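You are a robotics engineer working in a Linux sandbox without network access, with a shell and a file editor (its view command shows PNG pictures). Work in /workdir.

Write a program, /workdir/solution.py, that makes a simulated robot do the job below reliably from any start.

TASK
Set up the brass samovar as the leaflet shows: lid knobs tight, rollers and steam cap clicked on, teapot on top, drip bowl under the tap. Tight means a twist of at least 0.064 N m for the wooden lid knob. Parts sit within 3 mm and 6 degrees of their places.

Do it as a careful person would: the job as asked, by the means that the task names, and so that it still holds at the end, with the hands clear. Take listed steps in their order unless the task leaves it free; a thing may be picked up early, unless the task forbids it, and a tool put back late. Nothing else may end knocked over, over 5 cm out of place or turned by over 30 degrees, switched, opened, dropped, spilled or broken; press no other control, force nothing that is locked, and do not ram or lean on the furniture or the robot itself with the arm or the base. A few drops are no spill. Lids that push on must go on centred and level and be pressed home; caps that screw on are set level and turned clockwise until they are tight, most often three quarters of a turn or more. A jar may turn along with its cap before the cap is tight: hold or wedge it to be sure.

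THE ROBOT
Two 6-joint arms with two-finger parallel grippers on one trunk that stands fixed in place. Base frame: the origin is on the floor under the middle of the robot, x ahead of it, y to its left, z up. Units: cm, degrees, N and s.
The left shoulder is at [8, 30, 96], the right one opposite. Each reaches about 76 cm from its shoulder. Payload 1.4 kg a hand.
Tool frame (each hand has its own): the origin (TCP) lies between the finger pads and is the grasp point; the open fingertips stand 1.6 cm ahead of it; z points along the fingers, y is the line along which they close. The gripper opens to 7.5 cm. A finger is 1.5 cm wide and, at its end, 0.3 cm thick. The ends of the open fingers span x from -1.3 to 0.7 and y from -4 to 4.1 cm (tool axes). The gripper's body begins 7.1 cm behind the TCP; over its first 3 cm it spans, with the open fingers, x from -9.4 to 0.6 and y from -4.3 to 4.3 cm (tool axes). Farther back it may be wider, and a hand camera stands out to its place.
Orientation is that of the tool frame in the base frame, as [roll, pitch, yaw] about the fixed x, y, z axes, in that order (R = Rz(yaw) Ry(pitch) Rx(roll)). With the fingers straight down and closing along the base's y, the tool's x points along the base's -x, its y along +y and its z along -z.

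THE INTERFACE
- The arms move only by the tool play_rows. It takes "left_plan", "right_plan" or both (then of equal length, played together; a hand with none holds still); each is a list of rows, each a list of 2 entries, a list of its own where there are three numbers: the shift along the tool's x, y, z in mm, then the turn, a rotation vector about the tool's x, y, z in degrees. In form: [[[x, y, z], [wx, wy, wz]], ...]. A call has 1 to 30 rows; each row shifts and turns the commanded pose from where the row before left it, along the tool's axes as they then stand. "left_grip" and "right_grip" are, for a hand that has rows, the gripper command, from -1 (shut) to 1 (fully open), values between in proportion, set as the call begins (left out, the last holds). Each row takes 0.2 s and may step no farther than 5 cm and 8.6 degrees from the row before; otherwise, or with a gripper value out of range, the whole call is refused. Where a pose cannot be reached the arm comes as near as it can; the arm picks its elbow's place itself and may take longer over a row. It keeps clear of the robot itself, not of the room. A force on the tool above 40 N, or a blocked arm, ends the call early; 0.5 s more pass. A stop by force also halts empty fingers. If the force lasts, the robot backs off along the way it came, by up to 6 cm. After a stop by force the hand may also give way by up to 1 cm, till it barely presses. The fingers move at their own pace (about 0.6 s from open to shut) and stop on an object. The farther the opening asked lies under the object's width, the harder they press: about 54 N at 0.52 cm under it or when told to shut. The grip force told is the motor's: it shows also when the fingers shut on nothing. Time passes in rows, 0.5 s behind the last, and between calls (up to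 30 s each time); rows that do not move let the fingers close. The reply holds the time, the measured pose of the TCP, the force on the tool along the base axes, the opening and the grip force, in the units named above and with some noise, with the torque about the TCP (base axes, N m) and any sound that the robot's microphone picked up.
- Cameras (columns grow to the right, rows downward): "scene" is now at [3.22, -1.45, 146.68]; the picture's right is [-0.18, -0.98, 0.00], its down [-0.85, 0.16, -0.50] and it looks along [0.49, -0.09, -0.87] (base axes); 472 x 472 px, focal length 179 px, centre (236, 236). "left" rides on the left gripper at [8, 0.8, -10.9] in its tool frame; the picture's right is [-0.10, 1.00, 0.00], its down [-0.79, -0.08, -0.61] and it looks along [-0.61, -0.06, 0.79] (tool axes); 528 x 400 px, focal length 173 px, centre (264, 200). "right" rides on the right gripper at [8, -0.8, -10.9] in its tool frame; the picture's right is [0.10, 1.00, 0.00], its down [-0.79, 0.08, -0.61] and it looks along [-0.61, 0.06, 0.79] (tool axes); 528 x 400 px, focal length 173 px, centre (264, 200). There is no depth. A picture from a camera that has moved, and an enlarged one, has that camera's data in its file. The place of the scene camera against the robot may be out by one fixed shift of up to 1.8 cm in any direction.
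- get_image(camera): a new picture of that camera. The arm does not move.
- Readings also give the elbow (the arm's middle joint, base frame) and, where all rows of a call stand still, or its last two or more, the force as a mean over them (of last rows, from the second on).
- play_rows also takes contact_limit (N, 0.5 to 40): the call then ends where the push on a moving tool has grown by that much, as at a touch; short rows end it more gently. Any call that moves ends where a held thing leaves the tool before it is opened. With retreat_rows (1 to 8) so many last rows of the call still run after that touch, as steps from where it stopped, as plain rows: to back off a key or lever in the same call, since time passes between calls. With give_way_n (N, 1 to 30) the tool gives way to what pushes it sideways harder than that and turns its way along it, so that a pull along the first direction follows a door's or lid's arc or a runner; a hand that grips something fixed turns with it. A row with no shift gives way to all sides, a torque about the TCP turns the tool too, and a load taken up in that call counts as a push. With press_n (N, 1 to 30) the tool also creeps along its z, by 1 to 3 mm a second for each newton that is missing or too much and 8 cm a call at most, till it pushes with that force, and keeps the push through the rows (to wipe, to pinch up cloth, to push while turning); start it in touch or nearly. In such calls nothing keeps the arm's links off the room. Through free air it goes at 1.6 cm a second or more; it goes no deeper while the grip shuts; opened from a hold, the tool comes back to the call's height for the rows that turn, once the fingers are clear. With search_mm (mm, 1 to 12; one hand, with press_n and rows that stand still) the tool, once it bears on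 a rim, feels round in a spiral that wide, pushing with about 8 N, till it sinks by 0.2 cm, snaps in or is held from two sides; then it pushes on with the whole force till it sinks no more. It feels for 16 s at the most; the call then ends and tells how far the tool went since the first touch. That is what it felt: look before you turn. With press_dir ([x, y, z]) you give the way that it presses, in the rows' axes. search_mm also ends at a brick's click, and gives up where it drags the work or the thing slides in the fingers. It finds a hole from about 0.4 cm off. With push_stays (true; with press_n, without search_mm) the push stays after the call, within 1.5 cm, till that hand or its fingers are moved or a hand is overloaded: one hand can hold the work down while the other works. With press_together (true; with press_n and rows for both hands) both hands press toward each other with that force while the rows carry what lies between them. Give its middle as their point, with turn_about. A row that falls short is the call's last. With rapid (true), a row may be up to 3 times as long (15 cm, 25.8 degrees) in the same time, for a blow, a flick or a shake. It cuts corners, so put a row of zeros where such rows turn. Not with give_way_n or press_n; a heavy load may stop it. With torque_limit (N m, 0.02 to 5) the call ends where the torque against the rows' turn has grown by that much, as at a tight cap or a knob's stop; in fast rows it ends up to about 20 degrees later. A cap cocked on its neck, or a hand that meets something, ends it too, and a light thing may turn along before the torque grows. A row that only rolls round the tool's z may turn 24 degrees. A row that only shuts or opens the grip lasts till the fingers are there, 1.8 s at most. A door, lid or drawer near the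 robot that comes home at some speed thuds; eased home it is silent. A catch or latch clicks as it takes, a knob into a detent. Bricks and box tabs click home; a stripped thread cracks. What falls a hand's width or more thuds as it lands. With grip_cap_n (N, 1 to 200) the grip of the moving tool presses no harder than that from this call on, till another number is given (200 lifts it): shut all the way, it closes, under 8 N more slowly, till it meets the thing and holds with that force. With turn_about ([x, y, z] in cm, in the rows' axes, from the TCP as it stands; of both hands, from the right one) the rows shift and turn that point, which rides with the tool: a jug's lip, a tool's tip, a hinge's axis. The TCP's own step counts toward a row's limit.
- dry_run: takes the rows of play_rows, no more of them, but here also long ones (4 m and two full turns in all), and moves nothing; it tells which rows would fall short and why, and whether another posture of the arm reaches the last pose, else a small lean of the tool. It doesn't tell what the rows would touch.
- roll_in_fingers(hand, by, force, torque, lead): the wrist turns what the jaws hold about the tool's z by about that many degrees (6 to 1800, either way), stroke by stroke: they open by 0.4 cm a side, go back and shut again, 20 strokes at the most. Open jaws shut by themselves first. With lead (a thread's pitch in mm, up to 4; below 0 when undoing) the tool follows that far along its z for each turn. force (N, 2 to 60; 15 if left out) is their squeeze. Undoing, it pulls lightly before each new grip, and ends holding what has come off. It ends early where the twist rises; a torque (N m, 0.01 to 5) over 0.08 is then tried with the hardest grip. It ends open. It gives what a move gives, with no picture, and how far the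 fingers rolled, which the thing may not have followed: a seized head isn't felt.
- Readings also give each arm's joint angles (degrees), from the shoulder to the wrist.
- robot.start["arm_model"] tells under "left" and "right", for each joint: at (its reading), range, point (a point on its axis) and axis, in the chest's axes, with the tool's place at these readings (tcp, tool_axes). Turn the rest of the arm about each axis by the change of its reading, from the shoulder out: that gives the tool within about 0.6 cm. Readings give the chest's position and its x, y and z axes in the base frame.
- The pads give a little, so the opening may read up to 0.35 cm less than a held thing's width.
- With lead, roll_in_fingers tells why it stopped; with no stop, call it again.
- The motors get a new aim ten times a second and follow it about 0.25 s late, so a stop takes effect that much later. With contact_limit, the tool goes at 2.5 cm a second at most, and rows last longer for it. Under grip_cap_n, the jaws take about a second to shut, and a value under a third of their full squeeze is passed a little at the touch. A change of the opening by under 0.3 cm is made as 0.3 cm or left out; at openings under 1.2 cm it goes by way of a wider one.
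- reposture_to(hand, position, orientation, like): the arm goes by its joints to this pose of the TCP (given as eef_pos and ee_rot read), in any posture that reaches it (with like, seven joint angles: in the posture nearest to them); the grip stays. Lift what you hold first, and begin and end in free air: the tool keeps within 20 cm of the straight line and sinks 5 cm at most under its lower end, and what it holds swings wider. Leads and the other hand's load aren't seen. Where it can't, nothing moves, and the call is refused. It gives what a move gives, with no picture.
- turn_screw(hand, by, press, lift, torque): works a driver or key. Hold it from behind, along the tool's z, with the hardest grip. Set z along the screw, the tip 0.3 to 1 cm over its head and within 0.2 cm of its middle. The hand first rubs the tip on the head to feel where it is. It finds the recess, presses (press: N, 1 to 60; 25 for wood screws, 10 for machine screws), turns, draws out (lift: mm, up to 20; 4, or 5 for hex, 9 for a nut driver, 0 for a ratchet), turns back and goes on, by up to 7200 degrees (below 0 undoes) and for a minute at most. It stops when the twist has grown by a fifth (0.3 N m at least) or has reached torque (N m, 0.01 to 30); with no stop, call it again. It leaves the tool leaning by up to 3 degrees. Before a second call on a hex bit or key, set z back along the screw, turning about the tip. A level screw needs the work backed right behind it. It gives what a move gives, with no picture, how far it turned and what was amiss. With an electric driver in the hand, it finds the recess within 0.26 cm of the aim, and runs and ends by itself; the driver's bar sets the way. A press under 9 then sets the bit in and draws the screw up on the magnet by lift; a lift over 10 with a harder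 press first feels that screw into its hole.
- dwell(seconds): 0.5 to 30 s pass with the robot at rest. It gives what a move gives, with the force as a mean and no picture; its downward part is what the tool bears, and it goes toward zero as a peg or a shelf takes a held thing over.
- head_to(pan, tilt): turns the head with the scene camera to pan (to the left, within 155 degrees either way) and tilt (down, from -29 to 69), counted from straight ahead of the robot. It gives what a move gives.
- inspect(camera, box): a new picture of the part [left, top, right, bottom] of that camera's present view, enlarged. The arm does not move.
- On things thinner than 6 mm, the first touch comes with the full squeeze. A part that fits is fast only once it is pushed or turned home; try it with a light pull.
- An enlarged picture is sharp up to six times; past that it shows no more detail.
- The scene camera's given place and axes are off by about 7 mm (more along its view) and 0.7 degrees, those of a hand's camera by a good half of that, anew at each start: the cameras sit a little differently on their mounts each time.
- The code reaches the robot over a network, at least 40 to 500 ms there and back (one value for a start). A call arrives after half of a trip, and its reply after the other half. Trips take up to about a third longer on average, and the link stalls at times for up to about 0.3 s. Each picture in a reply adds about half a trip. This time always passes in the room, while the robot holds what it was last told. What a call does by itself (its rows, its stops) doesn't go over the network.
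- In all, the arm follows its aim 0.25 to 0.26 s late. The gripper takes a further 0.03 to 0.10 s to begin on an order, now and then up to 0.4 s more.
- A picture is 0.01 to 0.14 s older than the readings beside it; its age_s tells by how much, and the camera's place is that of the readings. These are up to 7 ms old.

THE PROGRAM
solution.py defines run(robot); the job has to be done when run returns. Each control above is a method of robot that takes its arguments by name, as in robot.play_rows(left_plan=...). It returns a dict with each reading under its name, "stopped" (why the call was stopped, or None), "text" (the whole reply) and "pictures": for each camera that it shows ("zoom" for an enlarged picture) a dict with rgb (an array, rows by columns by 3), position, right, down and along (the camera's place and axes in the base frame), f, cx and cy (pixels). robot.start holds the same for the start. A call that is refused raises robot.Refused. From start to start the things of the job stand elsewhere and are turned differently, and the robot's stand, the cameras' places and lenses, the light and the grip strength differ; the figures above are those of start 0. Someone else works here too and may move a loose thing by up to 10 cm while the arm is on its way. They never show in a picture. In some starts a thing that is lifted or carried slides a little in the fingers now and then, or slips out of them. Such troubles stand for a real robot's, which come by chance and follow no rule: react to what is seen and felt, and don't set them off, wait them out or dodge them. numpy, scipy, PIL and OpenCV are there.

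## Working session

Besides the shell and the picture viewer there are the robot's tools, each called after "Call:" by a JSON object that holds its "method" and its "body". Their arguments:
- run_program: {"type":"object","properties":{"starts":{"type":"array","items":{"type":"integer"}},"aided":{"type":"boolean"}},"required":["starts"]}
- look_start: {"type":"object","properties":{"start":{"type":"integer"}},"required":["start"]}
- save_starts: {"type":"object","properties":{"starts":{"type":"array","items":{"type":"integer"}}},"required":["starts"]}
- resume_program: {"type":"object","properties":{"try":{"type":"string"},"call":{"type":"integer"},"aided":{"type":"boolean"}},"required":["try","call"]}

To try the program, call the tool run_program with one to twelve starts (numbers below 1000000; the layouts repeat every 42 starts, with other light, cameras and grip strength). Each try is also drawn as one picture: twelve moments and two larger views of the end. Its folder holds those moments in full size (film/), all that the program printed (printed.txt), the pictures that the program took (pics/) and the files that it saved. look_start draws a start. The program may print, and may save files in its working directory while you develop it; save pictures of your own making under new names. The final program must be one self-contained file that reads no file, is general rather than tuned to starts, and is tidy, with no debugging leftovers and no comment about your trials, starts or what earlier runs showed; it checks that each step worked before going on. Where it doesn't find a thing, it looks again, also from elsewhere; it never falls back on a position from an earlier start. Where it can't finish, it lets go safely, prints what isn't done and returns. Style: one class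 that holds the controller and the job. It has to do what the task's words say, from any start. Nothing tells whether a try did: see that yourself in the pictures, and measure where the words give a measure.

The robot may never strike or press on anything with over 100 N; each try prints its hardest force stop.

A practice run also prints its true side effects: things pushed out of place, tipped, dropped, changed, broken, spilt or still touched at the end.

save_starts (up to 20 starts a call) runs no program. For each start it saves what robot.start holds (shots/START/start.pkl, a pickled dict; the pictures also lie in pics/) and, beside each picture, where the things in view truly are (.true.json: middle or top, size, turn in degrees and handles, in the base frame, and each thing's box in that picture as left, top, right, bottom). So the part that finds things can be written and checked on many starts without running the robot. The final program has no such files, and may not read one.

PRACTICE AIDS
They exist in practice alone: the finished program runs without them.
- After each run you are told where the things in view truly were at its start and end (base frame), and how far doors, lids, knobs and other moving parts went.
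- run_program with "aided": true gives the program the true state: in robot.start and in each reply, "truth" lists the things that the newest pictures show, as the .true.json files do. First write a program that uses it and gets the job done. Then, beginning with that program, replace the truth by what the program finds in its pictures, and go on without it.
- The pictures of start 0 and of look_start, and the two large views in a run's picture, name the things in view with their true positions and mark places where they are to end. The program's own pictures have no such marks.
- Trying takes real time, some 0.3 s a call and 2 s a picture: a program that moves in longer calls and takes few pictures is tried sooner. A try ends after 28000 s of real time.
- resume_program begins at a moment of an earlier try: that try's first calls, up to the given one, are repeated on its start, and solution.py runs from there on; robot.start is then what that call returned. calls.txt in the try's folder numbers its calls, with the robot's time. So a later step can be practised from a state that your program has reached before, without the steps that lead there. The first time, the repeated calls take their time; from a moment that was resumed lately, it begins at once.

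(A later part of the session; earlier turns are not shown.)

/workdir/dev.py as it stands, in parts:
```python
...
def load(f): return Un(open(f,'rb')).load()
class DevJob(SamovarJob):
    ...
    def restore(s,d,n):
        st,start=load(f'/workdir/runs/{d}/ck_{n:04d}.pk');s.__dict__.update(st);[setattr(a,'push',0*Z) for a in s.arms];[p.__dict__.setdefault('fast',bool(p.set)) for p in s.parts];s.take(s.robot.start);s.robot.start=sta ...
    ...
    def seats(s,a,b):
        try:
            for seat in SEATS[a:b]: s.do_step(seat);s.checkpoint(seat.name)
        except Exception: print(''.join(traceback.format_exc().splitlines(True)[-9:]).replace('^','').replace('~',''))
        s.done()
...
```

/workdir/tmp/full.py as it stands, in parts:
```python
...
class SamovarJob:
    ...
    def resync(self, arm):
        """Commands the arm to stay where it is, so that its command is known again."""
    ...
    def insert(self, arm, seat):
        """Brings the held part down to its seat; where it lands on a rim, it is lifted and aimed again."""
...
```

```bash
cd /workdir && cat src/b_shape.py src/d_fit.py
```

```text
# ---------------------------------------------------------------- shapes

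class Shape:
    """A solid made of turned pieces and convex blocks; it tells where its edges show."""

    def __init__(self, spacing):
        self.spacing = spacing
        self.cones, self.blocks = np.zeros((0, 9)), []
        self.creases, self.sides = np.zeros((0, 14)), np.zeros((0, 16))
        self.cloud = np.zeros((0, 3))

    def _count(self, length):
        return int(np.ceil(length / self.spacing))

    def lathe(self, profile, at=(0, 0, 0), axis=Z, rims=True):
        """A turned piece. The profile of (radius, height) runs up the outside, then inward."""
        profile, at, axis = np.array(profile, float), np.array(at, float), unit(axis)
        steps = np.diff(profile, axis=0)
        normals = unit(steps[:, ::-1] * [1, -1])
        e1, e2 = across(axis)
        for (r, h), step, n in zip(profile, steps, normals):
            rise = step[1] if abs(step[1]) > 1e-3 else 1e-3
            self.cones = np.vstack([self.cones, np.r_[at + h * axis, axis, rise, r, step[0] / rise]])
            if n[0] > 0.05:
                count = self._count(norm(step))
                rows = [np.r_[at + (h + k * step[1]) * axis, axis, r + k * step[0], n, step, side, 0, 0, 0, 0]
                        for k in (np.arange(count) + 0.5) / count for side in (-1, 1)]
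                self.sides = np.vstack([self.sides, rows])
        for (r, h), n1, n2 in zip(profile[1:], normals, normals[1:]):
            if not rims or n1[0] * n2[1] - n1[1] * n2[0] <= 0:
                continue
            angles = np.linspace(0, 2 * np.pi, max(12, self._count(2 * np.pi * r)), endpoint=False)
            out = np.outer(np.cos(angles), e1) + np.outer(np.sin(angles), e2)
            rows = np.c_[at + h * axis + r * out, np.cross(axis, out), n1[0] * out + n1[1] * axis,
                         n2[0] * out + n2[1] * axis, np.full(len(out), n1 @ n2 < 0.72), np.zeros(len(out))]
            self.creases = np.vstack([self.creases, rows])
        for a, b in zip(profile, profile[1:]):
            for r, h in np.linspace(a, b, self._count(norm(b - a)) + 1):
                angles = np.linspace(0, 2 * np.pi, 1 + self._count(2 * np.pi * r), endpoint=False)[:, None]
                self.cloud = np.vstack([self.cloud, at + h * axis + r * (np.cos(angles) * e1 + np.sin(angles) * e2)])
        return self

    def tube(self, points, radii):
        points = np.array(points, float)
        radii = np.broadcast_to(radii, len(points))
        for a, b, ra, rb in zip(points, points[1:], radii, radii[1:]):
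            self.lathe([(ra, 0), (rb, norm(b - a))], a, b - a, rims=False)
        return self

    def block(self, points, edges=True):
        """The convex hull of the points."""
        points = np.array(points, float)
        hull = ConvexHull(points)
        self.blocks.append(np.unique(hull.equations.round(5), axis=0))
        for a, b, c in points[hull.simplices]:
            n = self._count(min(max(norm(b - a), norm(c - a)), 40 * self.spacing))
            u, v = np.triu_indices(n + 1)
            self.cloud = np.vstack([self.cloud, a + np.outer(u, b - a) / n + np.outer(n - v, c - a) / n])
        pairs = [(i, j) for i, near in enumerate(hull.neighbors) for j in near if j > i]
        for i, j in pairs if edges else []:
            n1, n2 = hull.equations[[i, j], :3]
            a, b = points[np.intersect1d(hull.simplices[i], hull.simplices[j])]
            count = self._count(norm(b - a))
            if n1 @ n2 < 0.999:
                rows = [np.r_[a + k * (b - a), unit(b - a), n1, n2, n1 @ n2 < 0.72, 0]
                        for k in (np.arange(count) + 0.5) / count]
                self.creases = np.vstack([self.creases, rows])
        return self

    def box(self, xs, ys, zs, edges=True):
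        return self.block(list(itertools.product(xs, ys, zs)), edges)

    @cached_property
    def middle(self):
        return (self.cloud.min(0) + self.cloud.max(0)) / 2

    @cached_property
    def reach(self):
        return norm(self.cloud - self.middle, axis=1).max() + 0.05

    @cached_property
    def surface(self):
        """Points spread evenly over the solid."""
        return self.cloud[np.unique(np.floor(self.cloud / (0.7 * self.spacing)), axis=0, return_index=True)[1]]

    def edges(self, eye):
        """Points, tangents and outward normals of the edges that face the eye, and which are outlines."""
        c, s = self.creases, self.sides
        facing = [((eye - c[:, :3]) * c[:, k:k + 3]).sum(1) > 0 for k in (6, 9)]
        outline = facing[0] != facing[1]
        shown = outline | (facing[0] & (c[:, 12] > 0))
        axis, to_eye = s[:, 3:6], eye - s[:, :3]
        height = (to_eye * axis).sum(1)
        level = to_eye - height[:, None] * axis
        cos = (s[:, 7] * s[:, 6] - s[:, 8] * height) / (s[:, 7] * norm(level, axis=1) + 1e-9)
        sin = np.sqrt(np.clip(1 - cos ** 2, 0, 1)) * s[:, 11]
        out = cos[:, None] * unit(level) + sin[:, None] * np.cross(axis, unit(level))
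        keep = np.r_[shown, np.abs(cos) < 0.98]
        self.last = keep
        self.every = np.vstack([c[:, :3], s[:, :3] + s[:, 6:7] * out])
        return (self.every[keep],
                np.vstack([c[:, 3:6], unit(s[:, 9:10] * out + s[:, 10:11] * axis)])[keep],
                np.vstack([unit(c[:, 6:9] + c[:, 9:12]), s[:, 7:8] * out + s[:, 8:9] * axis])[keep],
                np.r_[outline, np.ones(len(s), bool)][keep])

    def hides(self, eye, points):
        """Which of the points the solid hides from the eye."""
        hidden = np.zeros(len(points), bool)
        middle, reach = self.middle, self.reach
        rays = points - eye
        along = np.clip(rays @ (middle - eye) / (rays ** 2).sum(1), 0, 1)
        near = norm(eye + along[:, None] * rays - middle, axis=1) < reach
        rays, hit = rays[near], np.zeros(near.sum(), bool)
        if not len(rays):
            return hidden
        with np.errstate(divide='ignore', invalid='ignore'):
            if len(self.cones):
                offset, axis = eye - self.cones[:, :3], self.cones[:, 3:6]
                rise, radius, slope = self.cones[:, 6:].T
                h0, dh = (offset * axis).sum(1), rays @ axis.T
                r0, dr = radius + slope * h0, slope * dh
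                a = (rays ** 2).sum(1)[:, None] - dh ** 2 - dr ** 2
                b = rays @ offset.T - h0 * dh - r0 * dr
                root = np.sqrt(b * b - a * ((offset ** 2).sum(1) - h0 ** 2 - r0 ** 2))
                for t in ((-b - root) / a, (-b + root) / a):
                    k = (h0 + t * dh) / rise
                    hit |= ((t > 0) & (t < 1) & (k >= 0) & (k <= 1)).any(1)
            for planes in self.blocks:
                rate = rays @ planes[:, :3].T + 1e-12
                t = -(planes[:, :3] @ eye + planes[:, 3]) / rate
                hit |= np.where(rate < 0, t, 0).max(1).clip(0) < np.where(rate > 0, t, 1).min(1).clip(None, 1)
        hidden[near] = hit
        return hidden


# ---------------------------------------------------------------- fitting shapes to pictures

class Frame:
    """A pose that a fit may adjust: of a thing, a hand or a camera, carried by its parent."""

    def __init__(self, T, shape=None, parent=None):
        self.T, self.shape, self.parent = T.copy(), shape, parent

    @property
    def world(self):
        return self.T if self.parent is None else self.parent.world @ self.T

    @property
    def middle(self):
        return apply(self.world, self.shape.middle)

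    def move(self, M):
        """Makes a move that is given in the base frame."""
        self.T = self.T @ inv(self.world) @ M @ self.world

    def carried_by(self, frame):
        return frame is self or (self.parent is not None and self.parent.carried_by(frame))


class Part(Frame):
    """A part of the job: loose, held (a hand is its parent) or set on a seat."""

    def __init__(self, kind, T):
        super().__init__(T, kind.shape)
        self.kind, self.set, self.held, self.examined, self.fast = kind, None, False, False, False

    def attach(self, parent):
        self.T, self.parent = self.world if parent is None else inv(parent.world) @ self.world, parent


def hidden_by(things, eye, points):
    hidden = np.zeros(len(points), bool)
    for thing in things if len(points) else []:
        local = inv(thing.world)
        hidden |= thing.shape.hides(apply(local, eye), apply(local, points))
    return hidden


class Picture:
    """One picture, the frame of its camera, and the things whose edges or bulk show in it."""

    def __init__(self, data, camera, things=(), screens=()):
        self.rgb, self.f = data['rgb'], data['f']
        self.centre = np.array([data['cx'], data['cy']]) - 0.5
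        self.size = np.array(self.rgb.shape[1::-1])
        self.camera, self.things, self.screens = camera, list(things), list(screens)
        self.cast = data.get('cast', np.zeros(2))
        self.smooth, self.maps = cv2.GaussianBlur(self.rgb.astype(np.float32), (0, 0), 0.9), {}
        gx, gy = (cv2.Sobel(self.smooth, cv2.CV_32F, *d, scale=1 / 8) for d in ((1, 0), (0, 1)))
        self.tensor = np.dstack([(gx * gx).sum(2), (gx * gy).sum(2), (gy * gy).sum(2)])
        self.grain = 3 + 2 * np.sqrt(np.median((self.tensor[..., 0] + self.tensor[..., 2])[::4, ::4]))

    def cut(self, middle, radius, things, scale=1):
        """The part of the picture about a place, with other things in it."""
        pixel, depth = self.project(middle)
        low, high = (np.clip(pixel + k * radius * self.f / depth, [0, 0] + 8 * (k > 0) * np.ones(2), self.size - 8 * (k < 0))
                     .astype(int) for k in (-1, 1))
        high -= (high - low) % scale
        rgb = cv2.resize(self.rgb[low[1]:high[1], low[0]:high[0]], tuple((high - low) // scale), interpolation=cv2.INTER_AREA)
        cx, cy = (self.centre + 0.5 - low) / scale
        return Picture(dict(rgb=rgb, f=self.f / scale, cx=cx, cy=cy, cast=self.cast), self.camera, things,
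                       self.things + self.screens)

    def project(self, points):
        local = apply(inv(self.camera.world), points)
        return local[..., :2] / np.maximum(local[..., 2:], 1e-3) * self.f + self.centre, local[..., 2]

    def ray(self, pixel):
        return self.camera.world[:3, :3] @ unit(np.r_[(np.asarray(pixel) - self.centre) / self.f, 1])

    def holds(self, pixels, border=2):
        return ((pixels > border) & (pixels < self.size - 1 - border)).all(-1)

    def sample(self, image, points):
        """The image's values where the points show, for those in the picture."""
        pixels = self.project(points)[0]
        u, v = np.round(np.clip(pixels, 0, self.size - 1)).astype(int).T
        return (image[v, u].T * self.holds(pixels)).T

    @cached_property
    def chroma(self):
        return -np.diff(np.log(self.smooth + 8)).astype(np.float32)

    def coloured(self, colour):
        red, yellow = np.moveaxis(self.chroma - self.cast, -1, 0)
        if colour == 'brass':
            return (yellow > 0.3 + 1.1 * np.maximum(red, 0)) & (red > -0.15)
        if colour == 'wood':
            return (red > 0.2) & (yellow < 0.95 * red)
        return (red > -0.07) & (red < 0.2) & (yellow < 0.3)

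    def hidden(self, points, but=None):
        things = [thing for thing in dict.fromkeys(self.things + self.screens) if thing is not but]
        return hidden_by(things, self.camera.world[:3, 3], points)

    def edges(self, thing):
        """The thing's visible edge points: place, pixel, outward pixel normal, depth, outline or not."""
        T, eye = thing.world, self.camera.world[:3, 3]
        points, tangents, normals, outline = thing.shape.edges(apply(inv(T), eye))
        points, tangents, normals = apply(T, points), tangents @ T[:3, :3].T, normals @ T[:3, :3].T
        pixels, depth = self.project(points)
        along = self.project(points + 0.01 * tangents)[0] - pixels
        keep = self.holds(pixels) & (depth > 2) & (norm(along, axis=1) * depth > 0.002 * self.f)
        index = np.flatnonzero(keep)
        index = index[~self.hidden(points[index] + 0.03 * normals[index])]
        # One point for every few pixels is enough.
        index = index[np.unique((pixels[index] // 3) @ [1, 1000], return_index=True)[1]]
        self.last = np.flatnonzero(thing.shape.last)[index]
        side = unit(along[index, ::-1] * [1, -1])
        outward = self.project(points[index] + 0.01 * normals[index])[0] - pixels[index]
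        side *= np.where((side * outward).sum(1) < 0, -1, 1)[:, None]
        return points[index], pixels[index], side, depth[index], outline[index]

    def _strength(self, tensor, normals):
        xx, xy, yy = np.moveaxis(tensor, -1, 0)
        nx, ny = normals[..., 0], normals[..., 1]
        square = np.maximum(xx * nx * nx + 2 * xy * nx * ny + yy * ny * ny, 0)
        return np.maximum(np.sqrt(square) - 1.5 * np.sqrt(np.maximum(xx + yy - square, 0)), 0)

    def peaks(self, pixels, normals, span):
        """Edge peaks along each normal: their offsets in pixels and their weights from 0 to 1."""
        steps = np.arange(-span - 1, span + 2)
        grid = (pixels[:, None] + steps[:, None] * normals[:, None]).astype(np.float32)
        g = self._strength(cv2.remap(self.tensor, grid, None, cv2.INTER_LINEAR), normals[:, None])
        left, mid, right = g[:, :-2], g[:, 1:-1], g[:, 2:]
        offsets = steps[1:-1] + np.clip(0.5 * (right - left) / (2 * mid - left - right + 1e-6), -0.5, 0.5)
        return offsets, np.where((mid >= left) & (mid > right), mid ** 2 / (mid ** 2 + self.grain ** 2), 0)

    def edge_maps(self, slack):
        """Edge weight in each of 12 directions, spread by the slack in pixels."""
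        slack = int(round(slack))
        if slack not in self.maps:
            maps = []
            for angle in np.arange(12) * np.pi / 12:
                g = self._strength(self.tensor, np.array([np.cos(angle), np.sin(angle)], np.float32))
                g = g * g / (g * g + (1.5 * self.grain) ** 2)
                if slack:
                    g = cv2.dilate(g, cv2.getStructuringElement(cv2.MORPH_ELLIPSE, (2 * slack + 1,) * 2))
                    g = cv2.GaussianBlur(g, (0, 0), 0.6 * slack)
                maps.append(g - 0.6 * cv2.blur(g, (8 * slack + 15,) * 2))
            self.maps[slack] = np.array(maps, np.float32)
        return self.maps[slack]

    def support(self, thing, within=1.5):
        """How well the picture bears out the thing's edges, from 0 to 1, and how many were tried."""
        _, pixels, normals, depth, outline = self.edges(thing)
        if not len(pixels):
            return 0.0, 0
        within = np.maximum(within, 0.03 * self.f / depth)[:, None]
        offsets, weights = self.peaks(pixels, normals, int(within.max()) + 2)
        best = (weights * np.exp(-0.5 * (offsets / within) ** 2)).max(1)
        return float(np.average(best, weights=np.where(outline, 1, 0.4))), len(pixels)

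    def tint(self, part):
        """The share of the part's visible surface that has its colour."""
        points = apply(part.world, part.shape.surface[::len(part.shape.surface) // 200 + 1])
        points = points[self.holds(self.project(points)[0]) & ~self.hidden(points, but=part)]
        return float(self.sample(self.coloured(part.kind.colour), points).mean()) if len(points) else 0.0

    def score(self, part):
        """How sure it is, by edges and colour, that the part is there."""
        support, count = self.support(part)
        return support * min(1.0, 0.3 + self.tint(part)) * (count > 15)


def doubt_about(frame, shifts, turns):
    """A covariance in a thing's own axes, from deviations along and about the base's axes at its middle."""
    A = inv(adjoint(frame.world)) @ adjoint(pose(frame.middle))
    return A @ np.diag(np.maximum(np.r_[shifts, turns], 0.01) ** 2) @ A.T


def information(sigmas):
    sigmas = np.asarray(sigmas, float)
    return inv(sigmas) if sigmas.ndim == 2 else np.diag(1 / np.maximum(sigmas, 1e-3) ** 2)


def fit(pictures, free, slacks=(0.3, 0.12, 0.05), priors=None):
    """Adjusts the free frames till the things' edges lie on those in the pictures.

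    free maps each frame to its doubt: six standard deviations along and about its own axes, or a
    covariance. Each slack, in cm, is how far from the model a round looks for edges.
    Returns the covariance of each free frame.
    """
    frames = list(free)
    priors = {f: (priors or {}).get(f, f.T).copy() for f in frames}
    prior = np.zeros((6 * len(frames),) * 2)
    for i, frame in enumerate(frames):
        prior[6 * i:6 * i + 6, 6 * i:6 * i + 6] = information(free[frame])
    normal = prior
    for slack in slacks:
        terms, adjoints = [], [adjoint(f.world) for f in frames]
        for picture in pictures:
            for thing in picture.things:
                signs = [thing.carried_by(f) - picture.camera.carried_by(f) for f in frames]
                points, pixels, normals, depth, outline = picture.edges(thing) if any(signs) else [[]] * 5
                if len(points) < 4:
                    continue
                slope = np.c_[normals, -(normals * (pixels - picture.centre)).sum(1) / picture.f]
                slope = (slope * (picture.f / depth)[:, None]) @ picture.camera.world[:3, :3].T
                rows = np.c_[slope, np.radians(np.cross(points, slope))]
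                width = np.clip(slack * picture.f / depth, 0.9, 20)
                noise = np.hypot(0.5, 0.02 * picture.f / depth) * np.sqrt(np.maximum(len(points) / 40, 1))
                terms.append((np.hstack([s * rows @ A for s, A in zip(signs, adjoints)]), width,
                              np.where(outline, 1, 0.5) / noise ** 2,
                              *picture.peaks(pixels, normals, int(2.5 * width.max()) + 1)))
        drift = np.concatenate([twist(inv(priors[f]) @ f.T) for f in frames])
        step = np.zeros(len(prior))
        for narrowing in (1, 1, 1, 0.8, 0.65, 0.5, 0.5):
            normal, pull = prior.copy(), -prior @ drift
            for J, width, trust, offsets, weights in terms:
                width = np.maximum(width * narrowing, 0.8)
                likely = weights * np.exp(-0.5 * ((offsets - (J @ step)[:, None]) / width[:, None]) ** 2)
                total = likely.sum(1)
                target = (likely ** 2 * offsets).sum(1) / ((likely ** 2).sum(1) + 1e-30)
                w = trust * total / (total + 0.25)
                normal += J.T @ (J * w[:, None])
                pull += J.T @ (w * target)
            step = np.linalg.solve(normal, pull)
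        for i, frame in enumerate(frames):
            frame.T = frame.T @ untwist(step[6 * i:6 * i + 6])
    covariance = inv(normal)
    return {f: covariance[6 * i:6 * i + 6, 6 * i:6 * i + 6] for i, f in enumerate(frames)}


def sweep(pictures, frame, moves, slack):
    """Scores each of many small moves (4x4, base frame) of a frame by the edges in the pictures."""
    scores, total = np.zeros(len(moves)), 1e-9
    for picture in pictures:
        for thing in picture.things:
            sign = thing.carried_by(frame) - picture.camera.carried_by(frame)
            points, _, normals, depth, outline = picture.edges(thing) if sign else [[]] * 5
            if len(points) < 4:
                continue
            pick = np.unique(np.linspace(0, len(points) - 1, 150).astype(int))
            weights = np.where(outline[pick], 1, 0.5) * (len(points) / len(pick)) ** 0.5
            maps = picture.edge_maps(np.clip(slack * picture.f / np.median(depth), 0, 10))
            bins = np.round(np.arctan2(normals[pick, 1], normals[pick, 0]) * 12 / np.pi).astype(int) % 12
            M = (inv(picture.camera.world) @ (moves if sign > 0 else inv(moves))).astype(np.float32)
            local = M[:, :3, :3] @ points[pick].T.astype(np.float32) + M[:, :3, 3:]
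            scale = picture.f / np.maximum(local[:, 2], 0.5)
            u, v = ((local[:, k] * scale + picture.centre[k] + 0.5).astype(int) for k in (0, 1))
            inside = (u >= 0) & (v >= 0) & (u < picture.size[0]) & (v < picture.size[1])
            scores += (maps[bins, v * inside, u * inside] * inside) @ weights
            total += weights.sum()
    return scores / total


def grid_moves(T, extents, steps):
    """Moves (base frame) that shift and turn a pose through a grid in its own axes."""
    axes = [np.arange(-int(e / s + 1e-6), int(e / s + 1e-6) + 1) * s for e, s in zip(extents, steps)]
    return T @ untwist(np.stack(np.meshgrid(*axes, indexing='ij'), -1).reshape(-1, 6)) @ inv(T)


def snap(pictures, frame, moves, slack):
    """Makes the best of the moves."""
    scores = sweep(pictures, frame, moves, slack)
    frame.move(moves[scores.argmax()])
    return scores.max()


def search(pictures, frame, doubt, slacks, count=3000):
    """Finds where a frame's edges fit best within its doubt, by ever finer random tries."""
    root, start = np.linalg.cholesky(inv(information(doubt))), frame.world
    best = np.zeros((1, 6))
    for k, slack in enumerate(slacks):
        tries = best[RANDOM.integers(len(best), size=count)] + RANDOM.normal(size=(count, 6)) * 1.2 * 0.4 ** k
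        tries[:len(best)] = best
        scores = sweep(pictures, frame, start @ untwist(tries @ root.T) @ inv(frame.world), slack)
        best = tries[np.argsort(0.002 * (tries ** 2).sum(1) - scores)[:count // 100]]
        frame.move(start @ untwist(root @ best[0]) @ inv(frame.world))
```

```bash
cd /workdir && cat dev.py dv.py sl.py lg.py vw.py solution.py
```

```text
"""dev harness: logs calls, pictures and checkpoints; loaded by solution.py while developing"""
import sys;sys.path.insert(0,'/workdir')
from dv import *
import dv,traceback,io
class Spy:
    def __init__(s,robot,n=0): s.r=robot;s.n=n;s.start=robot.start;s.Refused=robot.Refused;s.truth=None
    def __getattr__(s,k):
        f=getattr(s.r,k)
        def g(**kw):
            s.n+=1;r=f(**kw);s.last=r
            if 'truth' in r: s.truth=r['truth']
            return r
        return g
class Pk(pickle.Pickler):
    def persistent_id(s,o):
        for k in ('SAMOVAR','CUTTING_BOARD','GREEN_BOARD','TABLE','LEAFLET','PALM','FOREARM','WRIST'):
            if o is getattr(dv,k):return k
        if isinstance(o,Kind):return f'KINDS[{KINDS.index(o)}]'
        if isinstance(o,Seat):return f'SEATS[{SEATS.index(o)}]'
        if isinstance(o,Grip):return [f'KINDS[{i}].grips[{k.grips.index(o)}]' for i,k in enumerate(KINDS) if o in k.grips][0]
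        if isinstance(o,Shape):return ([f'KINDS[{i}].shape' for i,k in enumerate(KINDS) if k.shape is o]+[f'FINGERS[{i}]' for i in(0,1) if FINGERS[i] is o])[0]
class Un(pickle.Unpickler):
    def persistent_load(s,k): return eval(k,vars(dv))
def dump(o,f): Pk(open(f,'wb')).dump(o)
def load(f): return Un(open(f,'rb')).load()
class DevJob(SamovarJob):
    loud=False
    def __init__(s,robot):
        super().__init__(Spy(robot));s.log=[]
    def play(s,arm,commands,opening=None,**o):
        r0=arm.readings.copy()
        try: super().play(arm,commands,opening,**o)
        finally:
            r=s.reply;h=arm.name
            s.log.append(dict(n=s.robot.n,h=h,r0=r0,r=arm.readings.copy(),c=arm.command.copy(),push=norm(arm.push),bias=arm.bias.copy(),held=arm.held and arm.held.kind.name,F=r[h+'_contact_force'],M=r[h+'_torque'],t=r['time_s'],w=arm.width,raw=np.delete(r[h+'_joint angles'],2),chest=r['chest position']))
    def state(s): return {k:v for k,v in s.__dict__.items() if k not in('robot','log','scene','reply','lastobs')}
    def checkpoint(s,tag):
        s.take(s.robot.dwell(seconds=0.5));dump((s.state(),s.robot.start),f'ck_{s.robot.n:04d}.pk');print(f'CK {s.robot.n} {tag} t={s.reply["time_s"]:.0f} cpu={time.process_time():.0f}')
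    def restore(s,d,n):
        st,start=load(f'/workdir/runs/{d}/ck_{n:04d}.pk');s.__dict__.update(st);[setattr(a,'push',0*Z) for a in s.arms];[p.__dict__.setdefault('fast',bool(p.set)) for p in s.parts];s.take(s.robot.start);s.robot.start=start;s.robot.n=n
    def show(s,pics,tag):
        ims=[overlay(p,min(1.2,640/p.size[0]),f'{s.robot.n} {tag}',p.camera is not s.head) for p in pics]
        sheet(ims,3,f'v{s.robot.n:04d}_{tag}.jpg')
    def done(s): pickle.dump(s.log,open('log.pk','wb'))
    def sight(s,arm,part):
        T=part.middle
        p=super().sight(arm,part);s.show([p],'sight');print(f'  {s.robot.n} sight {p.score(part):.2f} moved',part.middle-T,s.tr(part)[-22:]) if s.loud or norm(part.middle-T)>.25 else 0;return p
    def check_hold(s,arm):
        T=arm.held.T.copy();v=super().check_hold(arm);s.show([v],'hold');(s.loud or v.score(arm.held)<.3) and print(f'  {s.robot.n} hold {v.score(arm.held):.2f} w{arm.width}',apply(arm.held.T,arm.hold.middle)-Z*arm.hold.depth,rotvec(arm.held.T@inv(T)).round(1));return v
    def watch(s,arm,seat):
        o=s.seat_offset(arm.held,seat);P=super().watch(arm,seat);s.show(P,'watch')
        s.loud and dump((s.state(),[(dict(rgb=q.rgb,f=q.f,cx=q.centre[0]+.5,cy=q.centre[1]+.5,cast=q.cast),q.camera,q.things,q.screens) for q in P]),f'w_{s.robot.n:04d}.pk')
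        (s.loud or norm(s.seat_offset(arm.held,seat)-o)>.2 or min(p.support(arm.held)[0] for p in P)<.25) and print(f'  {s.robot.n} watch',[round(p.support(arm.held)[0],2) for p in P],s.seat_offset(arm.held,seat),'d',round(norm(s.seat_offset(arm.held,seat)-o),2),'rot',s.misfit(arm.held,seat)[2:].round(1),s.tr(arm.held));return P
    def tr(s,part):
        T=s.robot.truth
        if not T:return ''
        T=T['things'] if isinstance(T,dict) else T
        S=[t for t in T if 'charcoal' in t['name']];c=[t for t in T if NAMES.get(t['name']) is part.kind]
        if S:s.S=upright(S[0]['centre'],S[0]['yaw']+90)@pose((3.4,0,-10.3))
        if not c or not hasattr(s,'S'):return ''
        m=apply(inv(s.samovar.T),part.middle);t=min(c,key=lambda t:norm(apply(inv(s.S),t['centre'])-m))
        return f"true {apply(inv(s.S),t['centre'])} y{t['yaw']:.0f} t{t['tilt']} err {(m-apply(inv(s.S),t['centre'])).round(1)}"
    def feel(s,arm,seat,tag=''):
        r=s.reply;print(f'  {s.robot.n} {tag}',s.seat_offset(arm.held,seat),'F',r[arm.name+'_contact_force'],'rot',s.misfit(arm.held,seat)[2:].round(1),'bias',arm.bias.round(1))
    def take(s,r):
        if r.get('heard'):print(f'  {s.robot.n} HEARD',r['heard'],[round(norm(a.push),1) for a in s.arms])
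        super().take(r)
    def pick(s,arm,part,grip,tool):
        print(f'  {s.robot.n} pick',part.kind.name,arm.name,'tilt',round(angle_between(tool[:3,2],-Z)),'grip',grip.width,grip.depth);super().pick(arm,part,grip,tool)
    def enter(s,arm,seat,rim,stray):
        ok=super().enter(arm,seat,rim,stray);s.feel(arm,seat,f'enter {rim} {ok}');return ok
    def sits(s,part,seat):
        ok=super().sits(part,seat);P=s.lastobs;s.show(P,'sits');print(f'  {s.robot.n} sits {ok}',[round(p.support(part)[0],2) for p in P],s.seat_offset(part,seat),s.misfit(part,seat)[2:].round(1),s.tr(part));return ok
    def observe(s,P,*a,**k):
        s.lastobs=P;return super().observe(P,*a,**k)
    def track_samovar(s):
        T=s.samovar.T;super().track_samovar();d=twist(inv(T)@s.samovar.T)[[0,1,5]]
        if norm(d*[1,1,.1])>.12 or s.loud: s.tr(s.parts[0]);print(f'  {s.robot.n} samovar moved',d,'err',twist(inv(s.S)@s.samovar.T)[[0,1,5]] if hasattr(s,'S') else '')
    def holds_fast(s,arm):
        r=super().holds_fast(arm);print(f'  {s.robot.n} pull {r}');return r
    def present(s,arm,seat):
        super().present(arm,seat);print(f'  {s.robot.n} present tilt',round(angle_between(arm.hand.T[:3,2],-Z)),'in hand',apply(arm.held.T,arm.hold.middle)-Z*arm.hold.depth)
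    def lid_turn(s,lid):
        r=super().lid_turn(lid);print(f'  {s.robot.n} lid turn {r:.1f}',s.tr(lid));return r
    def screw(s,arm,knob,tools):
        s.drags=[];s.sc=(unit(np.cross(knob.middle-knob.parent.middle,Z)),apply(tools[0],Z*TURNING.depth))
        try: return super().screw(arm,knob,tools)
        finally:
            D=np.array(s.drags);s.sc=None
            print(f'  {s.robot.n} screw',arm.name,len(tools),'pitch',round(angle_between(tools[0][:3,2],-Z)),'steps',len(D),'free drag',np.percentile(D[:-3,0],[0,50,100]) if len(D)>3 else '','z',np.percentile(D[:,2],[0,100]) if len(D) else '','Mz',np.median(D[:,1]) if len(D) else '','last',D[-3:,:2].round(2).tolist())
    sc=None
    def drive(s,arm,*a,**k):
        r=super().drive(arm,*a,**k)
        if s.sc and arm.width<2.4 and 'push' in k:
            d=apply(arm.hand.T,Z*TURNING.depth)-s.sc[1];s.drags.append((s.sc[0]@d,s.reply[arm.name+'_torque'][2],d[2]))
        return r
    def seats(s,a,b):
        try:
            for seat in SEATS[a:b]: s.do_step(seat);s.checkpoint(seat.name)
        except Exception: print(''.join(traceback.format_exc().splitlines(True)[-9:]).replace('^','').replace('~',''))
        s.done()
    def true(s,name):
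        T=s.robot.truth;T=T['things'] if isinstance(T,dict) else T
        return [(t['centre'],t['yaw'],t['tilt'],*[(k,t[k]) for k in t if k not in('name','centre','yaw','tilt','size','box','foot_top_z')]) for t in T if name in t['name'] and t['centre'][2]>85]
"""dev helpers on top of src/*"""
import glob,pickle,os,sys,time
def _load(files):
    for f in files: exec(compile(open(f).read(),f,'exec'),globals())
open('/workdir/tmp/full.py','w').write(''.join(open(f).read() for f in sorted(glob.glob('/workdir/src/*.py')))) if os.getcwd()=='/workdir' else 0
_load(['/workdir/tmp/full.py'])
np.set_printoptions(precision=2,suppress=True,linewidth=170)
from PIL import Image,ImageDraw
def campose(p):
    U,_,Vt=np.linalg.svd(np.c_[p['right'],p['down'],p['along']]);return pose(p['position'],U@Vt)
def overlay(pic,scale=1.5,label='',flip=False,things=None):
    im=cv2.resize(pic.rgb,None,fx=scale,fy=scale,interpolation=cv2.INTER_CUBIC)
    for t in (things or pic.things):
        _,px,n,_,o=pic.edges(t)
        for p,k in zip(px,o):
            cv2.circle(im,tuple(np.round(((p+.5)*scale-.5)*16).astype(int)),14,(0,255,0) if k else (255,0,255),-1,cv2.LINE_AA,4)
    if flip: im=np.ascontiguousarray(im[::-1,::-1])
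    cv2.putText(im,label,(3,14),0,.45,(255,255,0),1,cv2.LINE_AA)
    return im
def sheet(ims,cols,out='/workdir/tmp/a.png'):
    w=max(i.shape[1] for i in ims);h=max(i.shape[0] for i in ims);cols=min(cols,len(ims))
    M=np.zeros((h*((len(ims)+cols-1)//cols),w*cols,3),np.uint8)
    for k,i in enumerate(ims): M[(k//cols)*h:(k//cols)*h+i.shape[0],(k%cols)*w:(k%cols)*w+i.shape[1]]=i
    Image.fromarray(M).save(out)
def ortho(pic,origin,eu,ev,ur,vr,px=700,step=1.0,label=''):
    """picture resampled on the plane origin+u*eu+v*ev with a grid"""
    s=px/max(ur[1]-ur[0],vr[1]-vr[0]);u=np.arange(ur[0],ur[1],1/s);v=np.arange(vr[1],vr[0],-1/s)
    P=np.asarray(origin)+u[None,:,None]*np.asarray(eu)+v[:,None,None]*np.asarray(ev)
    im=cv2.remap(pic.rgb,pic.project(P)[0].astype(np.float32),None,cv2.INTER_CUBIC);g=im.copy()
    for a in np.arange(np.ceil(ur[0]/step),ur[1]/step)*step:
        x=int(round((a-ur[0])*s));cv2.line(g,(x,0),(x,im.shape[0]),(0,255,255));cv2.putText(im,f'{a:g}',(x+1,im.shape[0]-3),0,.35,(0,255,0));cv2.putText(g,f'{a:g}',(x+1,im.shape[0]-3),0,.35,(0,255,0))
    for a in np.arange(np.ceil(vr[0]/step),vr[1]/step)*step:
        y=int(round((vr[1]-a)*s));cv2.line(g,(0,y),(im.shape[1],y),(0,255,255));cv2.putText(im,f'{a:g}',(1,y-1),0,.35,(0,255,0));cv2.putText(g,f'{a:g}',(1,y-1),0,.35,(0,255,0))
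    im=cv2.addWeighted(im,.7,g,.3,0);cv2.putText(im,label,(30,14),0,.45,(255,255,0),1,cv2.LINE_AA)
    return im
def plot(series,w=300,h=260,label=''):
    im=np.full((h,w,3),255,np.uint8);A=np.vstack([np.c_[x,y] for x,y in series]);lo,hi=A.min(0),A.max(0);sp=np.maximum(hi-lo,1e-6)
    for (x,y),c in zip(series,[(200,0,0),(0,0,200),(0,150,0),(0,0,0),(200,0,200),(0,160,160)]*3):
        P=((np.c_[x,y]-lo)/sp*[w-20,-(h-40)]+[10,h-10]).astype(np.int32);cv2.polylines(im,[P],False,c,1,cv2.LINE_AA)
        for p in P: cv2.circle(im,tuple(int(v) for v in p),2,c,-1)
    cv2.putText(im,f'{label} x{lo[0]:.2f}..{hi[0]:.2f}',(3,11),0,.38,(0,0,0));cv2.putText(im,f'y{lo[1]:.2f}..{hi[1]:.2f}',(3,24),0,.38,(0,0,0));return im
def loadrun(d):
    G={}
    for f in sorted(glob.glob(d+'/0*.pkl')):
        p=pickle.load(open(f,'rb'));G.setdefault(p['tag'],[]).append(p)
    return G
def mosaic(tiles):
    cx,cy=max(t['cx'] for t in tiles),max(t['cy'] for t in tiles)
    o=[(int(round(cx-t['cx'])),int(round(cy-t['cy']))) for t in tiles];h,w=tiles[0]['rgb'].shape[:2]
    im=np.zeros((max(b for a,b in o)+h,max(a for a,b in o)+w,3),np.uint8)
    for (a,b),t in zip(o,tiles): im[b:b+h,a:a+w]=t['rgb']
    return dict(tiles[0],rgb=im,cx=cx,cy=cy)
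def rd(p,h):
    r=p['read'] if 'read' in p else p
    return pose(r[h+'_eef_pos'],Rotation.from_euler('xyz',r[h+'_ee_rot'],degrees=True).as_matrix())
def learn_pose(arm,T,sig):
    P=arm.hand_doubt();I=information(sig);C=inv(inv(P)+I);arm.hand.T=arm.hand.T@untwist(C@I@twist(inv(arm.hand.T)@T));arm.learn(C)
import json
NAMES={'brass ring lid':LID,'brass tap key':KEY,'flue cap':FLUE_CAP,'brass crown':CROWN,'little blue teapot':TEAPOT,'little teapot lid':TEAPOT_LID,'brass drip bowl':BOWL,'wooden lid knob':KNOB,'wooden handle roller':ROLLER,'small steam cap':STEAM_CAP}
def truth(s):
    d={}
    for c in ('scene','left','right'):
        for t in json.load(open(f'/workdir/shots/{s}/pics/000_{c}.true.json'))['things']: d[(t['name'],tuple(t['centre']))]=t
    return list(d.values())
"""sl.py RUN ck a b: tip in samovar frame"""
from dev import *
run,a,b=sys.argv[1],int(sys.argv[3]),int(sys.argv[4])
L=pickle.load(open(f'runs/{run}/log.pk','rb'))
st,start=load(sys.argv[2]);J=SamovarJob(None);J.__dict__.update(st);S=inv(J.samovar.T)
for l in L:
    if a<=l['n']<=b:
        A=J.arms[l['h']=='right'];T=S@A.place(A.true_angles(l['r']));print(l['n'],l['h'][0],'w%.2f'%l['w'],apply(T,Z*.85),'az%4.0f'%heading(T[:3,2]),'F',l['F'],'c-r',(l['c']-l['r']).round(1))
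"""lg.py RUN from to : joint log"""
import sys,pickle,numpy as np
np.set_printoptions(precision=2,suppress=True,linewidth=200,floatmode='fixed',sign=' ')
L=pickle.load(open(f'/workdir/runs/{sys.argv[1]}/log.pk','rb'));pc={}
for l in L:
    h=l['h']
    if int(sys.argv[2])<=l['n']<=int(sys.argv[3]): print(l['n'],h[0],'dr',l['r']-l['r0'],'c-r',l['c']-l['r'],'dc',l['c']-pc.get(h,l['c']),'raw-r',l['raw']-l['r'],'p',round(l['push'],1))
    pc[h]=l['c']
"""vw.py RUN patterns... : stack saved views into tmp/a.png"""
import sys,glob,os,numpy as np
from PIL import Image
fs=[f for p in sys.argv[2:] for f in sorted(glob.glob(f'/workdir/runs/{sys.argv[1]}/*{p}*.jpg'))]
ims=[Image.open(f) for f in fs];W=1900;x=y=h=0;pos=[]
for i in ims:
    if x+i.width>W:x=0;y+=h;h=0
    pos.append((x,y));x+=i.width;h=max(h,i.height)
M=Image.new('RGB',(max(p[0]+i.width for p,i in zip(pos,ims)),y+h))
for p,i in zip(pos,ims):M.paste(i,p)
if os.path.exists('/workdir/tmp/a.png'):os.remove('/workdir/tmp/a.png')
M.save('/workdir/tmp/a.png');print([os.path.basename(f) for f in fs])
import sys;sys.path.insert(0,'/workdir')
from dev import *
def run(robot):
    J=DevJob(robot);J.restore('019_start0',264)
    for a in J.arms:J.resync(a)
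    J.seats(4,12)
```

```bash
cd /workdir && cat > solution.py <<'E'
import sys;sys.path.insert(0,'/workdir')
from dev import *
def run(robot):
    J=DevJob(robot);J.restore('019_start0',264)
    for a in J.arms:J.resync(a)
    J.seats(7,12)
E
python3 -c "import dv"
```

```text
(no output)
```

Call:
{"method": "resume_program", "body": {"try": "019_start0", "call": 264, "aided": true}}

```text
start 0: the program ran to its end; ended at 723 s after 135 calls; force stops 0; side effects: none; picture: runs/030_start0/film.png
truly, at the start (base frame, cm): brass charcoal samovar middle [53.0, -8.0, 84.3], turned -90.0 degrees; brass ring lid middle [50.0, 13.3, 76.2], turned 20.0 degrees; brass tap key middle [62.8, 25.3, 77.0], turned -145.0 degrees; flue cap middle [53.9, -28.4, 76.2], turned 178.0 degrees; brass crown middle [42.7, -30.0, 78.0], turned 178.0 degrees; little blue teapot middle [46.1, -52.2, 77.5], turned -25.0 degrees; little teapot lid middle [37.2, -19.4, 75.9], turned -63.0 degrees; brass drip bowl middle [53.6, -36.2, 76.5], turned 178.0 degrees; wooden lid knob middle [54.7, 30.2, 76.2], turned 116.0 degrees; wooden handle roller middle [43.7, 24.7, 75.8], turned 90.0 degrees; wooden lid knob middle [35.8, 32.0, 75.2], turned -167.0 degrees; wooden handle roller middle [53.5, 24.7, 75.8], turned 90.0 degrees; small steam cap middle [50.0, -23.1, 75.7], turned 178.0 degrees; striped cutting board middle [48.5, 19.5, 75.3], turned 0.0 degrees; dark green enamel board middle [47.9, -34.8, 74.5], turned 178.0 degrees
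truly, at the end (base frame, cm): brass charcoal samovar middle [53.0, -8.0, 84.3], turned -90.0 degrees; brass ring lid middle [56.3, -8.0, 91.8], turned -90.0 degrees; brass tap key middle [46.6, -8.1, 84.6], turned -91.0 degrees; flue cap middle [56.3, -8.0, 95.2], turned -87.0 degrees; brass crown middle [56.3, -7.9, 94.7], turned -81.0 degrees; little blue teapot middle [45.4, -52.6, 77.5], turned -28.0 degrees; little teapot lid middle [37.2, -19.3, 75.9], turned -62.0 degrees; brass drip bowl middle [53.6, -36.2, 76.5], turned 178.0 degrees; wooden handle roller middle [56.4, 1.4, 89.0], turned 90.0 degrees; wooden handle roller middle [56.3, -17.4, 89.0], turned -90.0 degrees; dark green enamel board middle [47.9, -34.8, 74.5], turned 178.0 degrees
  273 pick flue cap right tilt 35 grip 1.55 1.1
  294 present tilt 35 in hand [-0.1  -0.01 -0.02]
  302 enter 0.6 True [ 0.04 -0.05 -0.05] F [-3.8, -0.3, -1.4] rot [1.2 0. ] bias [ 0.  -0.2 -0.3 -0.1  0.1  0. ]
  313 sits True [0.51, 0.5, 0.56] [-0.04  0.01  0.01] [0.8 0. ] true [-0.1  0.  21.2] y-87 t0 err [ 0.1 -0.   0.1]
CK 314 flue cap t=570 cpu=11
  321 pick crown right tilt 40 grip 0.37 1.1
  340 present tilt 38 in hand [-0.79 -0.12  0.69]
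  343 watch [0.88, 0.66] [ 0.02 -0.14  5.06] d 0.21 rot [0.7 0. ] true [ 0.  -0.1 25.9] y-82 t0 err [-0.   0.   0.1]
  358 enter 4.5 True [-0.03  0.02  2.45] F [3.7, 0.6, 0.6] rot [1.3 0. ] bias [-0.  -0.8  0.1 -1.   0.1  0.1]
  368 enter 1.2 True [-0.11 -0.04 -0.1 ] F [-4.8, -2.5, -2.1] rot [1. 0.] bias [-0.  -0.7  0.  -0.9  0.1  0. ]
  379 sits True [0.64, 0.61, 0.79] [-0.09  0.05 -0.15] [0.2 0. ] true [-0.1  0.1 20.7] y-81 t0 err [-0.  0.  0.]
CK 380 crown t=682 cpu=22
  387 pick teapot right tilt 46 grip 5.1 1.1
  390 sight 0.58 moved [-0.19 -0.27 -0.01] 0 err [-0.3 -0.1 -0. ]
  File "/workdir/tmp/full.py", line 1095, in drive
    self.play(arm, commands + commands[-1:], opening)
    
  File "/workdir/dev.py", line 32, in play
    try: super().play(arm,commands,opening,**o)
         
  File "/workdir/tmp/full.py", line 1079, in play
    raise Failed(f'the {arm.name} arm was stopped: {trouble}')
dv.Failed: the right arm was stopped: stopped in row 8 (right hand): the held thing left the tool; the commanded pose is now the measured one
```

```bash
cd /workdir && python3 vw.py 030_start0 0379 039 && python3 lg.py 030_start0 385 400; tail -15 runs/030_start0/calls.txt | cut -c1-200
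```

```text
['v0379_sits.jpg', 'v0390_sight.jpg', 'v0392_sight.jpg']
388 r dr [ -5.37 -25.86  53.58 -59.04 -14.11 -11.53] c-r [-0.42 -0.81  0.43 -0.46 -0.57 -0.29] dc [ -5.45 -25.35  52.89 -58.58 -14.98 -12.20] raw-r [-0.00 -0.01  0.02  0.03 -0.00  0.02] p 0.0
391 r dr [ 0.22  3.09  0.92 -2.78  0.60  0.31] c-r [ 0.09  0.74  0.21 -0.20  0.25  0.35] dc [ 0.74  4.64  0.71 -2.51  1.43  0.95] raw-r [-0.03  0.00 -0.00  0.00 -0.01  0.01] p 0.0
393 r dr [-0.12  3.10  0.59 -3.39 -0.33 -0.28] c-r [ 0.07  0.68  0.60 -0.55 -0.51 -0.26] dc [-0.15  3.04  0.98 -3.75 -1.10 -0.90] raw-r [-0.00 -0.00  0.00 -0.01  0.02 -0.01] p 0.0
394 r dr [ 0.10  0.10  0.21 -0.50 -0.08  0.30] c-r [ 0.18  0.66  0.39 -0.15 -0.40  0.15] dc [ 0.21  0.09 -0.01 -0.10  0.03  0.71] raw-r [-0.00 -0.01 -0.00 -0.00  0.00 -0.01] p 0.0
395 r dr [-0.21  0.09 -0.29  0.81 -0.07 -0.52] c-r [ 0.16  0.57 -0.22  0.15  0.08 -0.01] dc [-0.24  0.00 -0.89  1.11  0.41 -0.68] raw-r [ 0.01  0.00 -0.01 -0.01 -0.02  0.01] p 0.0
396 r dr [ 0.25  0.02  0.30 -0.71  0.14  0.12] c-r [ 0.14  0.55  0.37 -0.33  0.32  0.56] dc [ 0.23  0.00  0.89 -1.19  0.38  0.68] raw-r [-0.05 -0.02 -0.02 -0.00  0.03 -0.00] p 0.0
397 r dr [-0.01 -0.01  0.06 -0.10 -0.07  0.21] c-r [ 0.15  0.56  0.31 -0.23  0.39  0.35] dc [ 0.00  0.00  0.00  0.00  0.00  0.00] raw-r [-0.03 -0.01  0.02  0.00 -0.00 -0.01] p 0.0
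399 r dr [ 0.00 -5.83 -3.08  9.81  0.31  0.07] c-r [ 0.07 -0.10  0.03 -0.09 -0.02  0.02] dc [-0.07 -6.48 -3.36  9.94 -0.10 -0.25] raw-r [-0.04  0.02  0.00 -0.01 -0.01  0.02] p 0.0
385 698.5 s get_image
386 699.0 s inspect
387 699.4 s inspect
388 705.5 s play_rows
389 705.7 s get_image
390 706.2 s inspect
391 709.1 s play_rows
392 709.4 s inspect
393 712.0 s play_rows
394 713.8 s play_rows
395 715.5 s play_rows
396 717.3 s play_rows
397 719.6 s play_rows
398 722.0 s play_rows
399 723.0 s reposture_to
```

View /workdir/tmp/a.png

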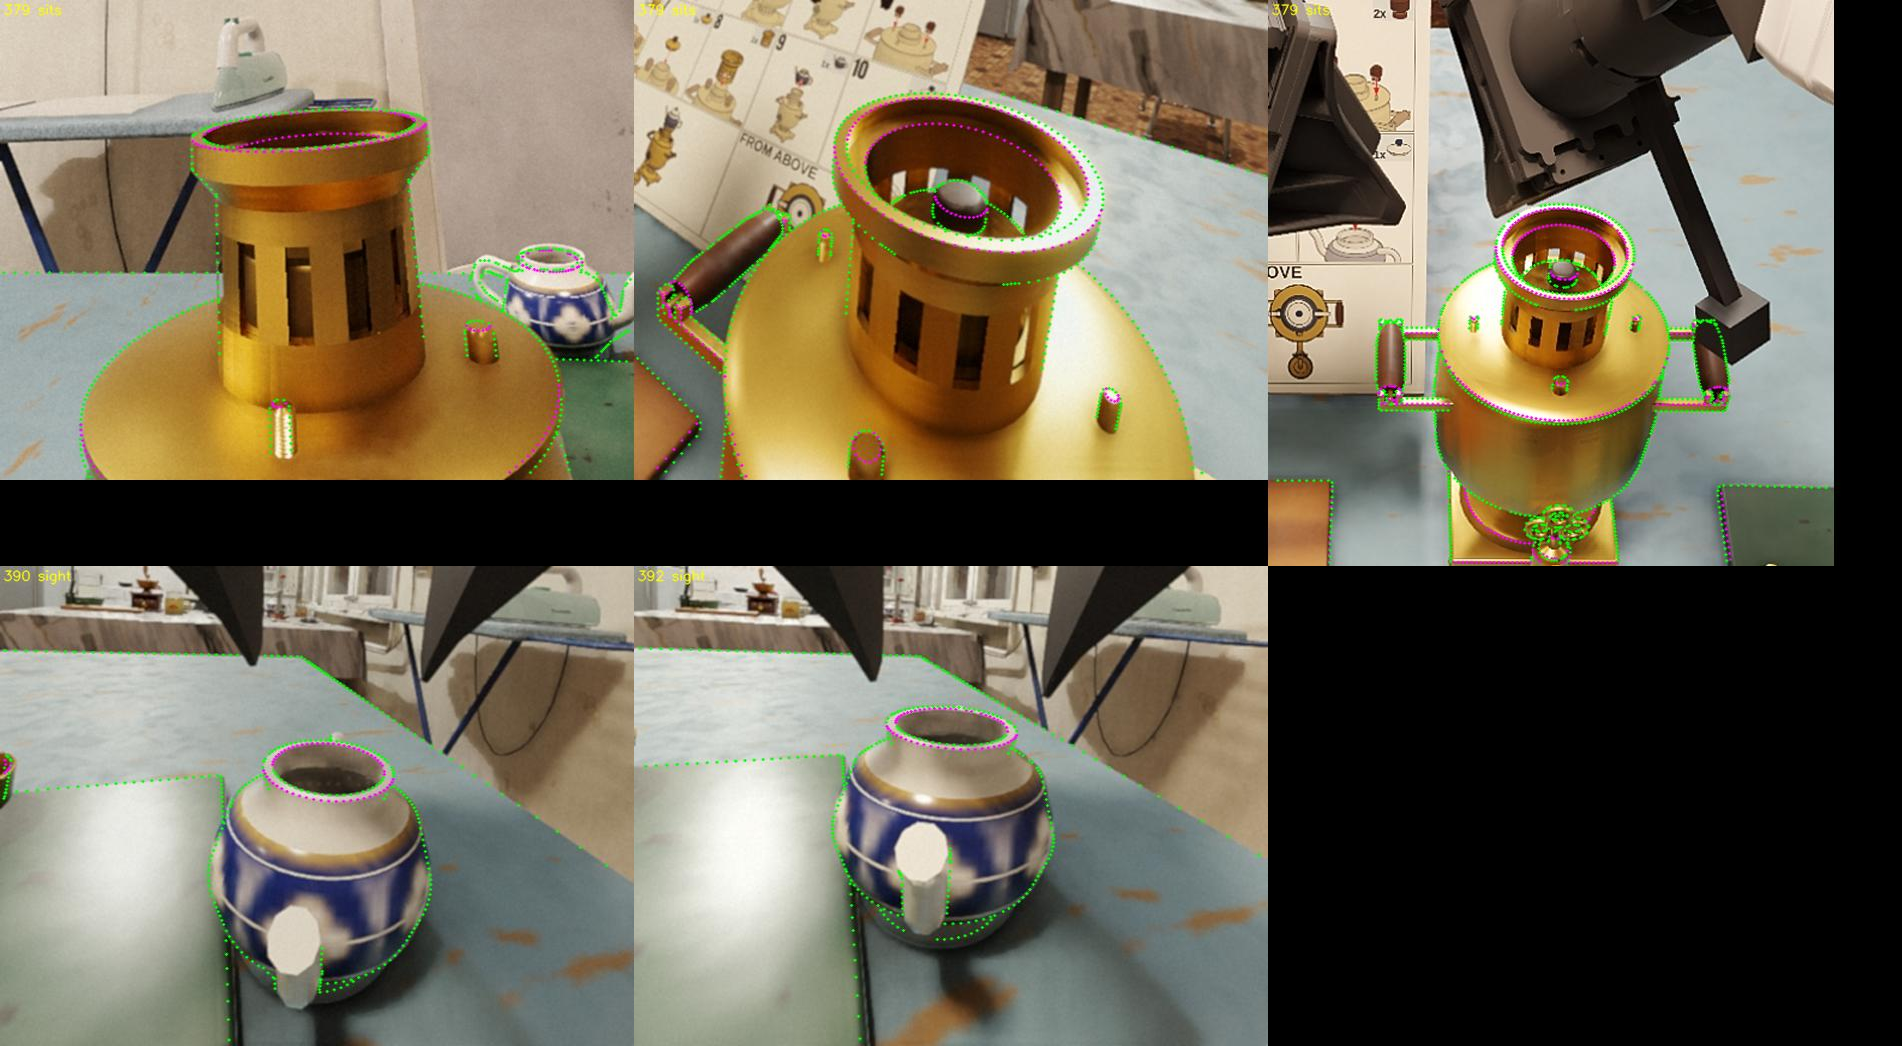

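```bash
cd /workdir && python3 - <<'E'
import pickle
L=pickle.load(open('runs/030_start0/log.pk','rb'))
for l in L:
    if l['n']>=393 or 322<=l['n']<=345: print(l['n'],l['h'],l['w'],l['F'],l['held'])
E
ls runs/030_start0/film
```

```text
322 right 1.66 [1.9, 0.9, -0.3] None
325 right 1.66 [-0.2, -0.4, 0.3] None
327 right 1.66 [1.2, 0.0, 1.5] None
328 right 1.66 [0.1, 0.0, -0.1] None
329 right 0.25 [0.1, 0.0, -0.4] None
330 right 0.25 [0.3, 0.0, -3.0] crown
333 right 0.25 [-1.7, 0.5, -0.6] crown
337 left 5.12 [-3.8, 1.2, -2.4] None
341 right 0.25 [1.9, 0.1, -0.4] crown
344 right 0.25 [-2.2, -1.4, -3.7] crown
345 right 0.25 [-0.1, -0.2, 0.2] crown
393 right 6.55 [-0.6, 0.6, 1.9] None
394 right 6.55 [0.1, -0.2, 1.2] None
395 right 6.55 [-2.7, 2.1, 1.2] None
396 right 6.55 [0.2, -0.3, 1.2] None
397 right 5.02 [0.4, -0.5, 2.0] None
399 right 0.0 [0.8, -1.1, -0.7] None
00_478s.png
01_506s.png
02_506s.png
03_533s.png
04_563s.png
05_593s.png
06_593s.png
07_625s.png
08_659s.png
09_698s.png
10_698s.png
11_723s.png
```

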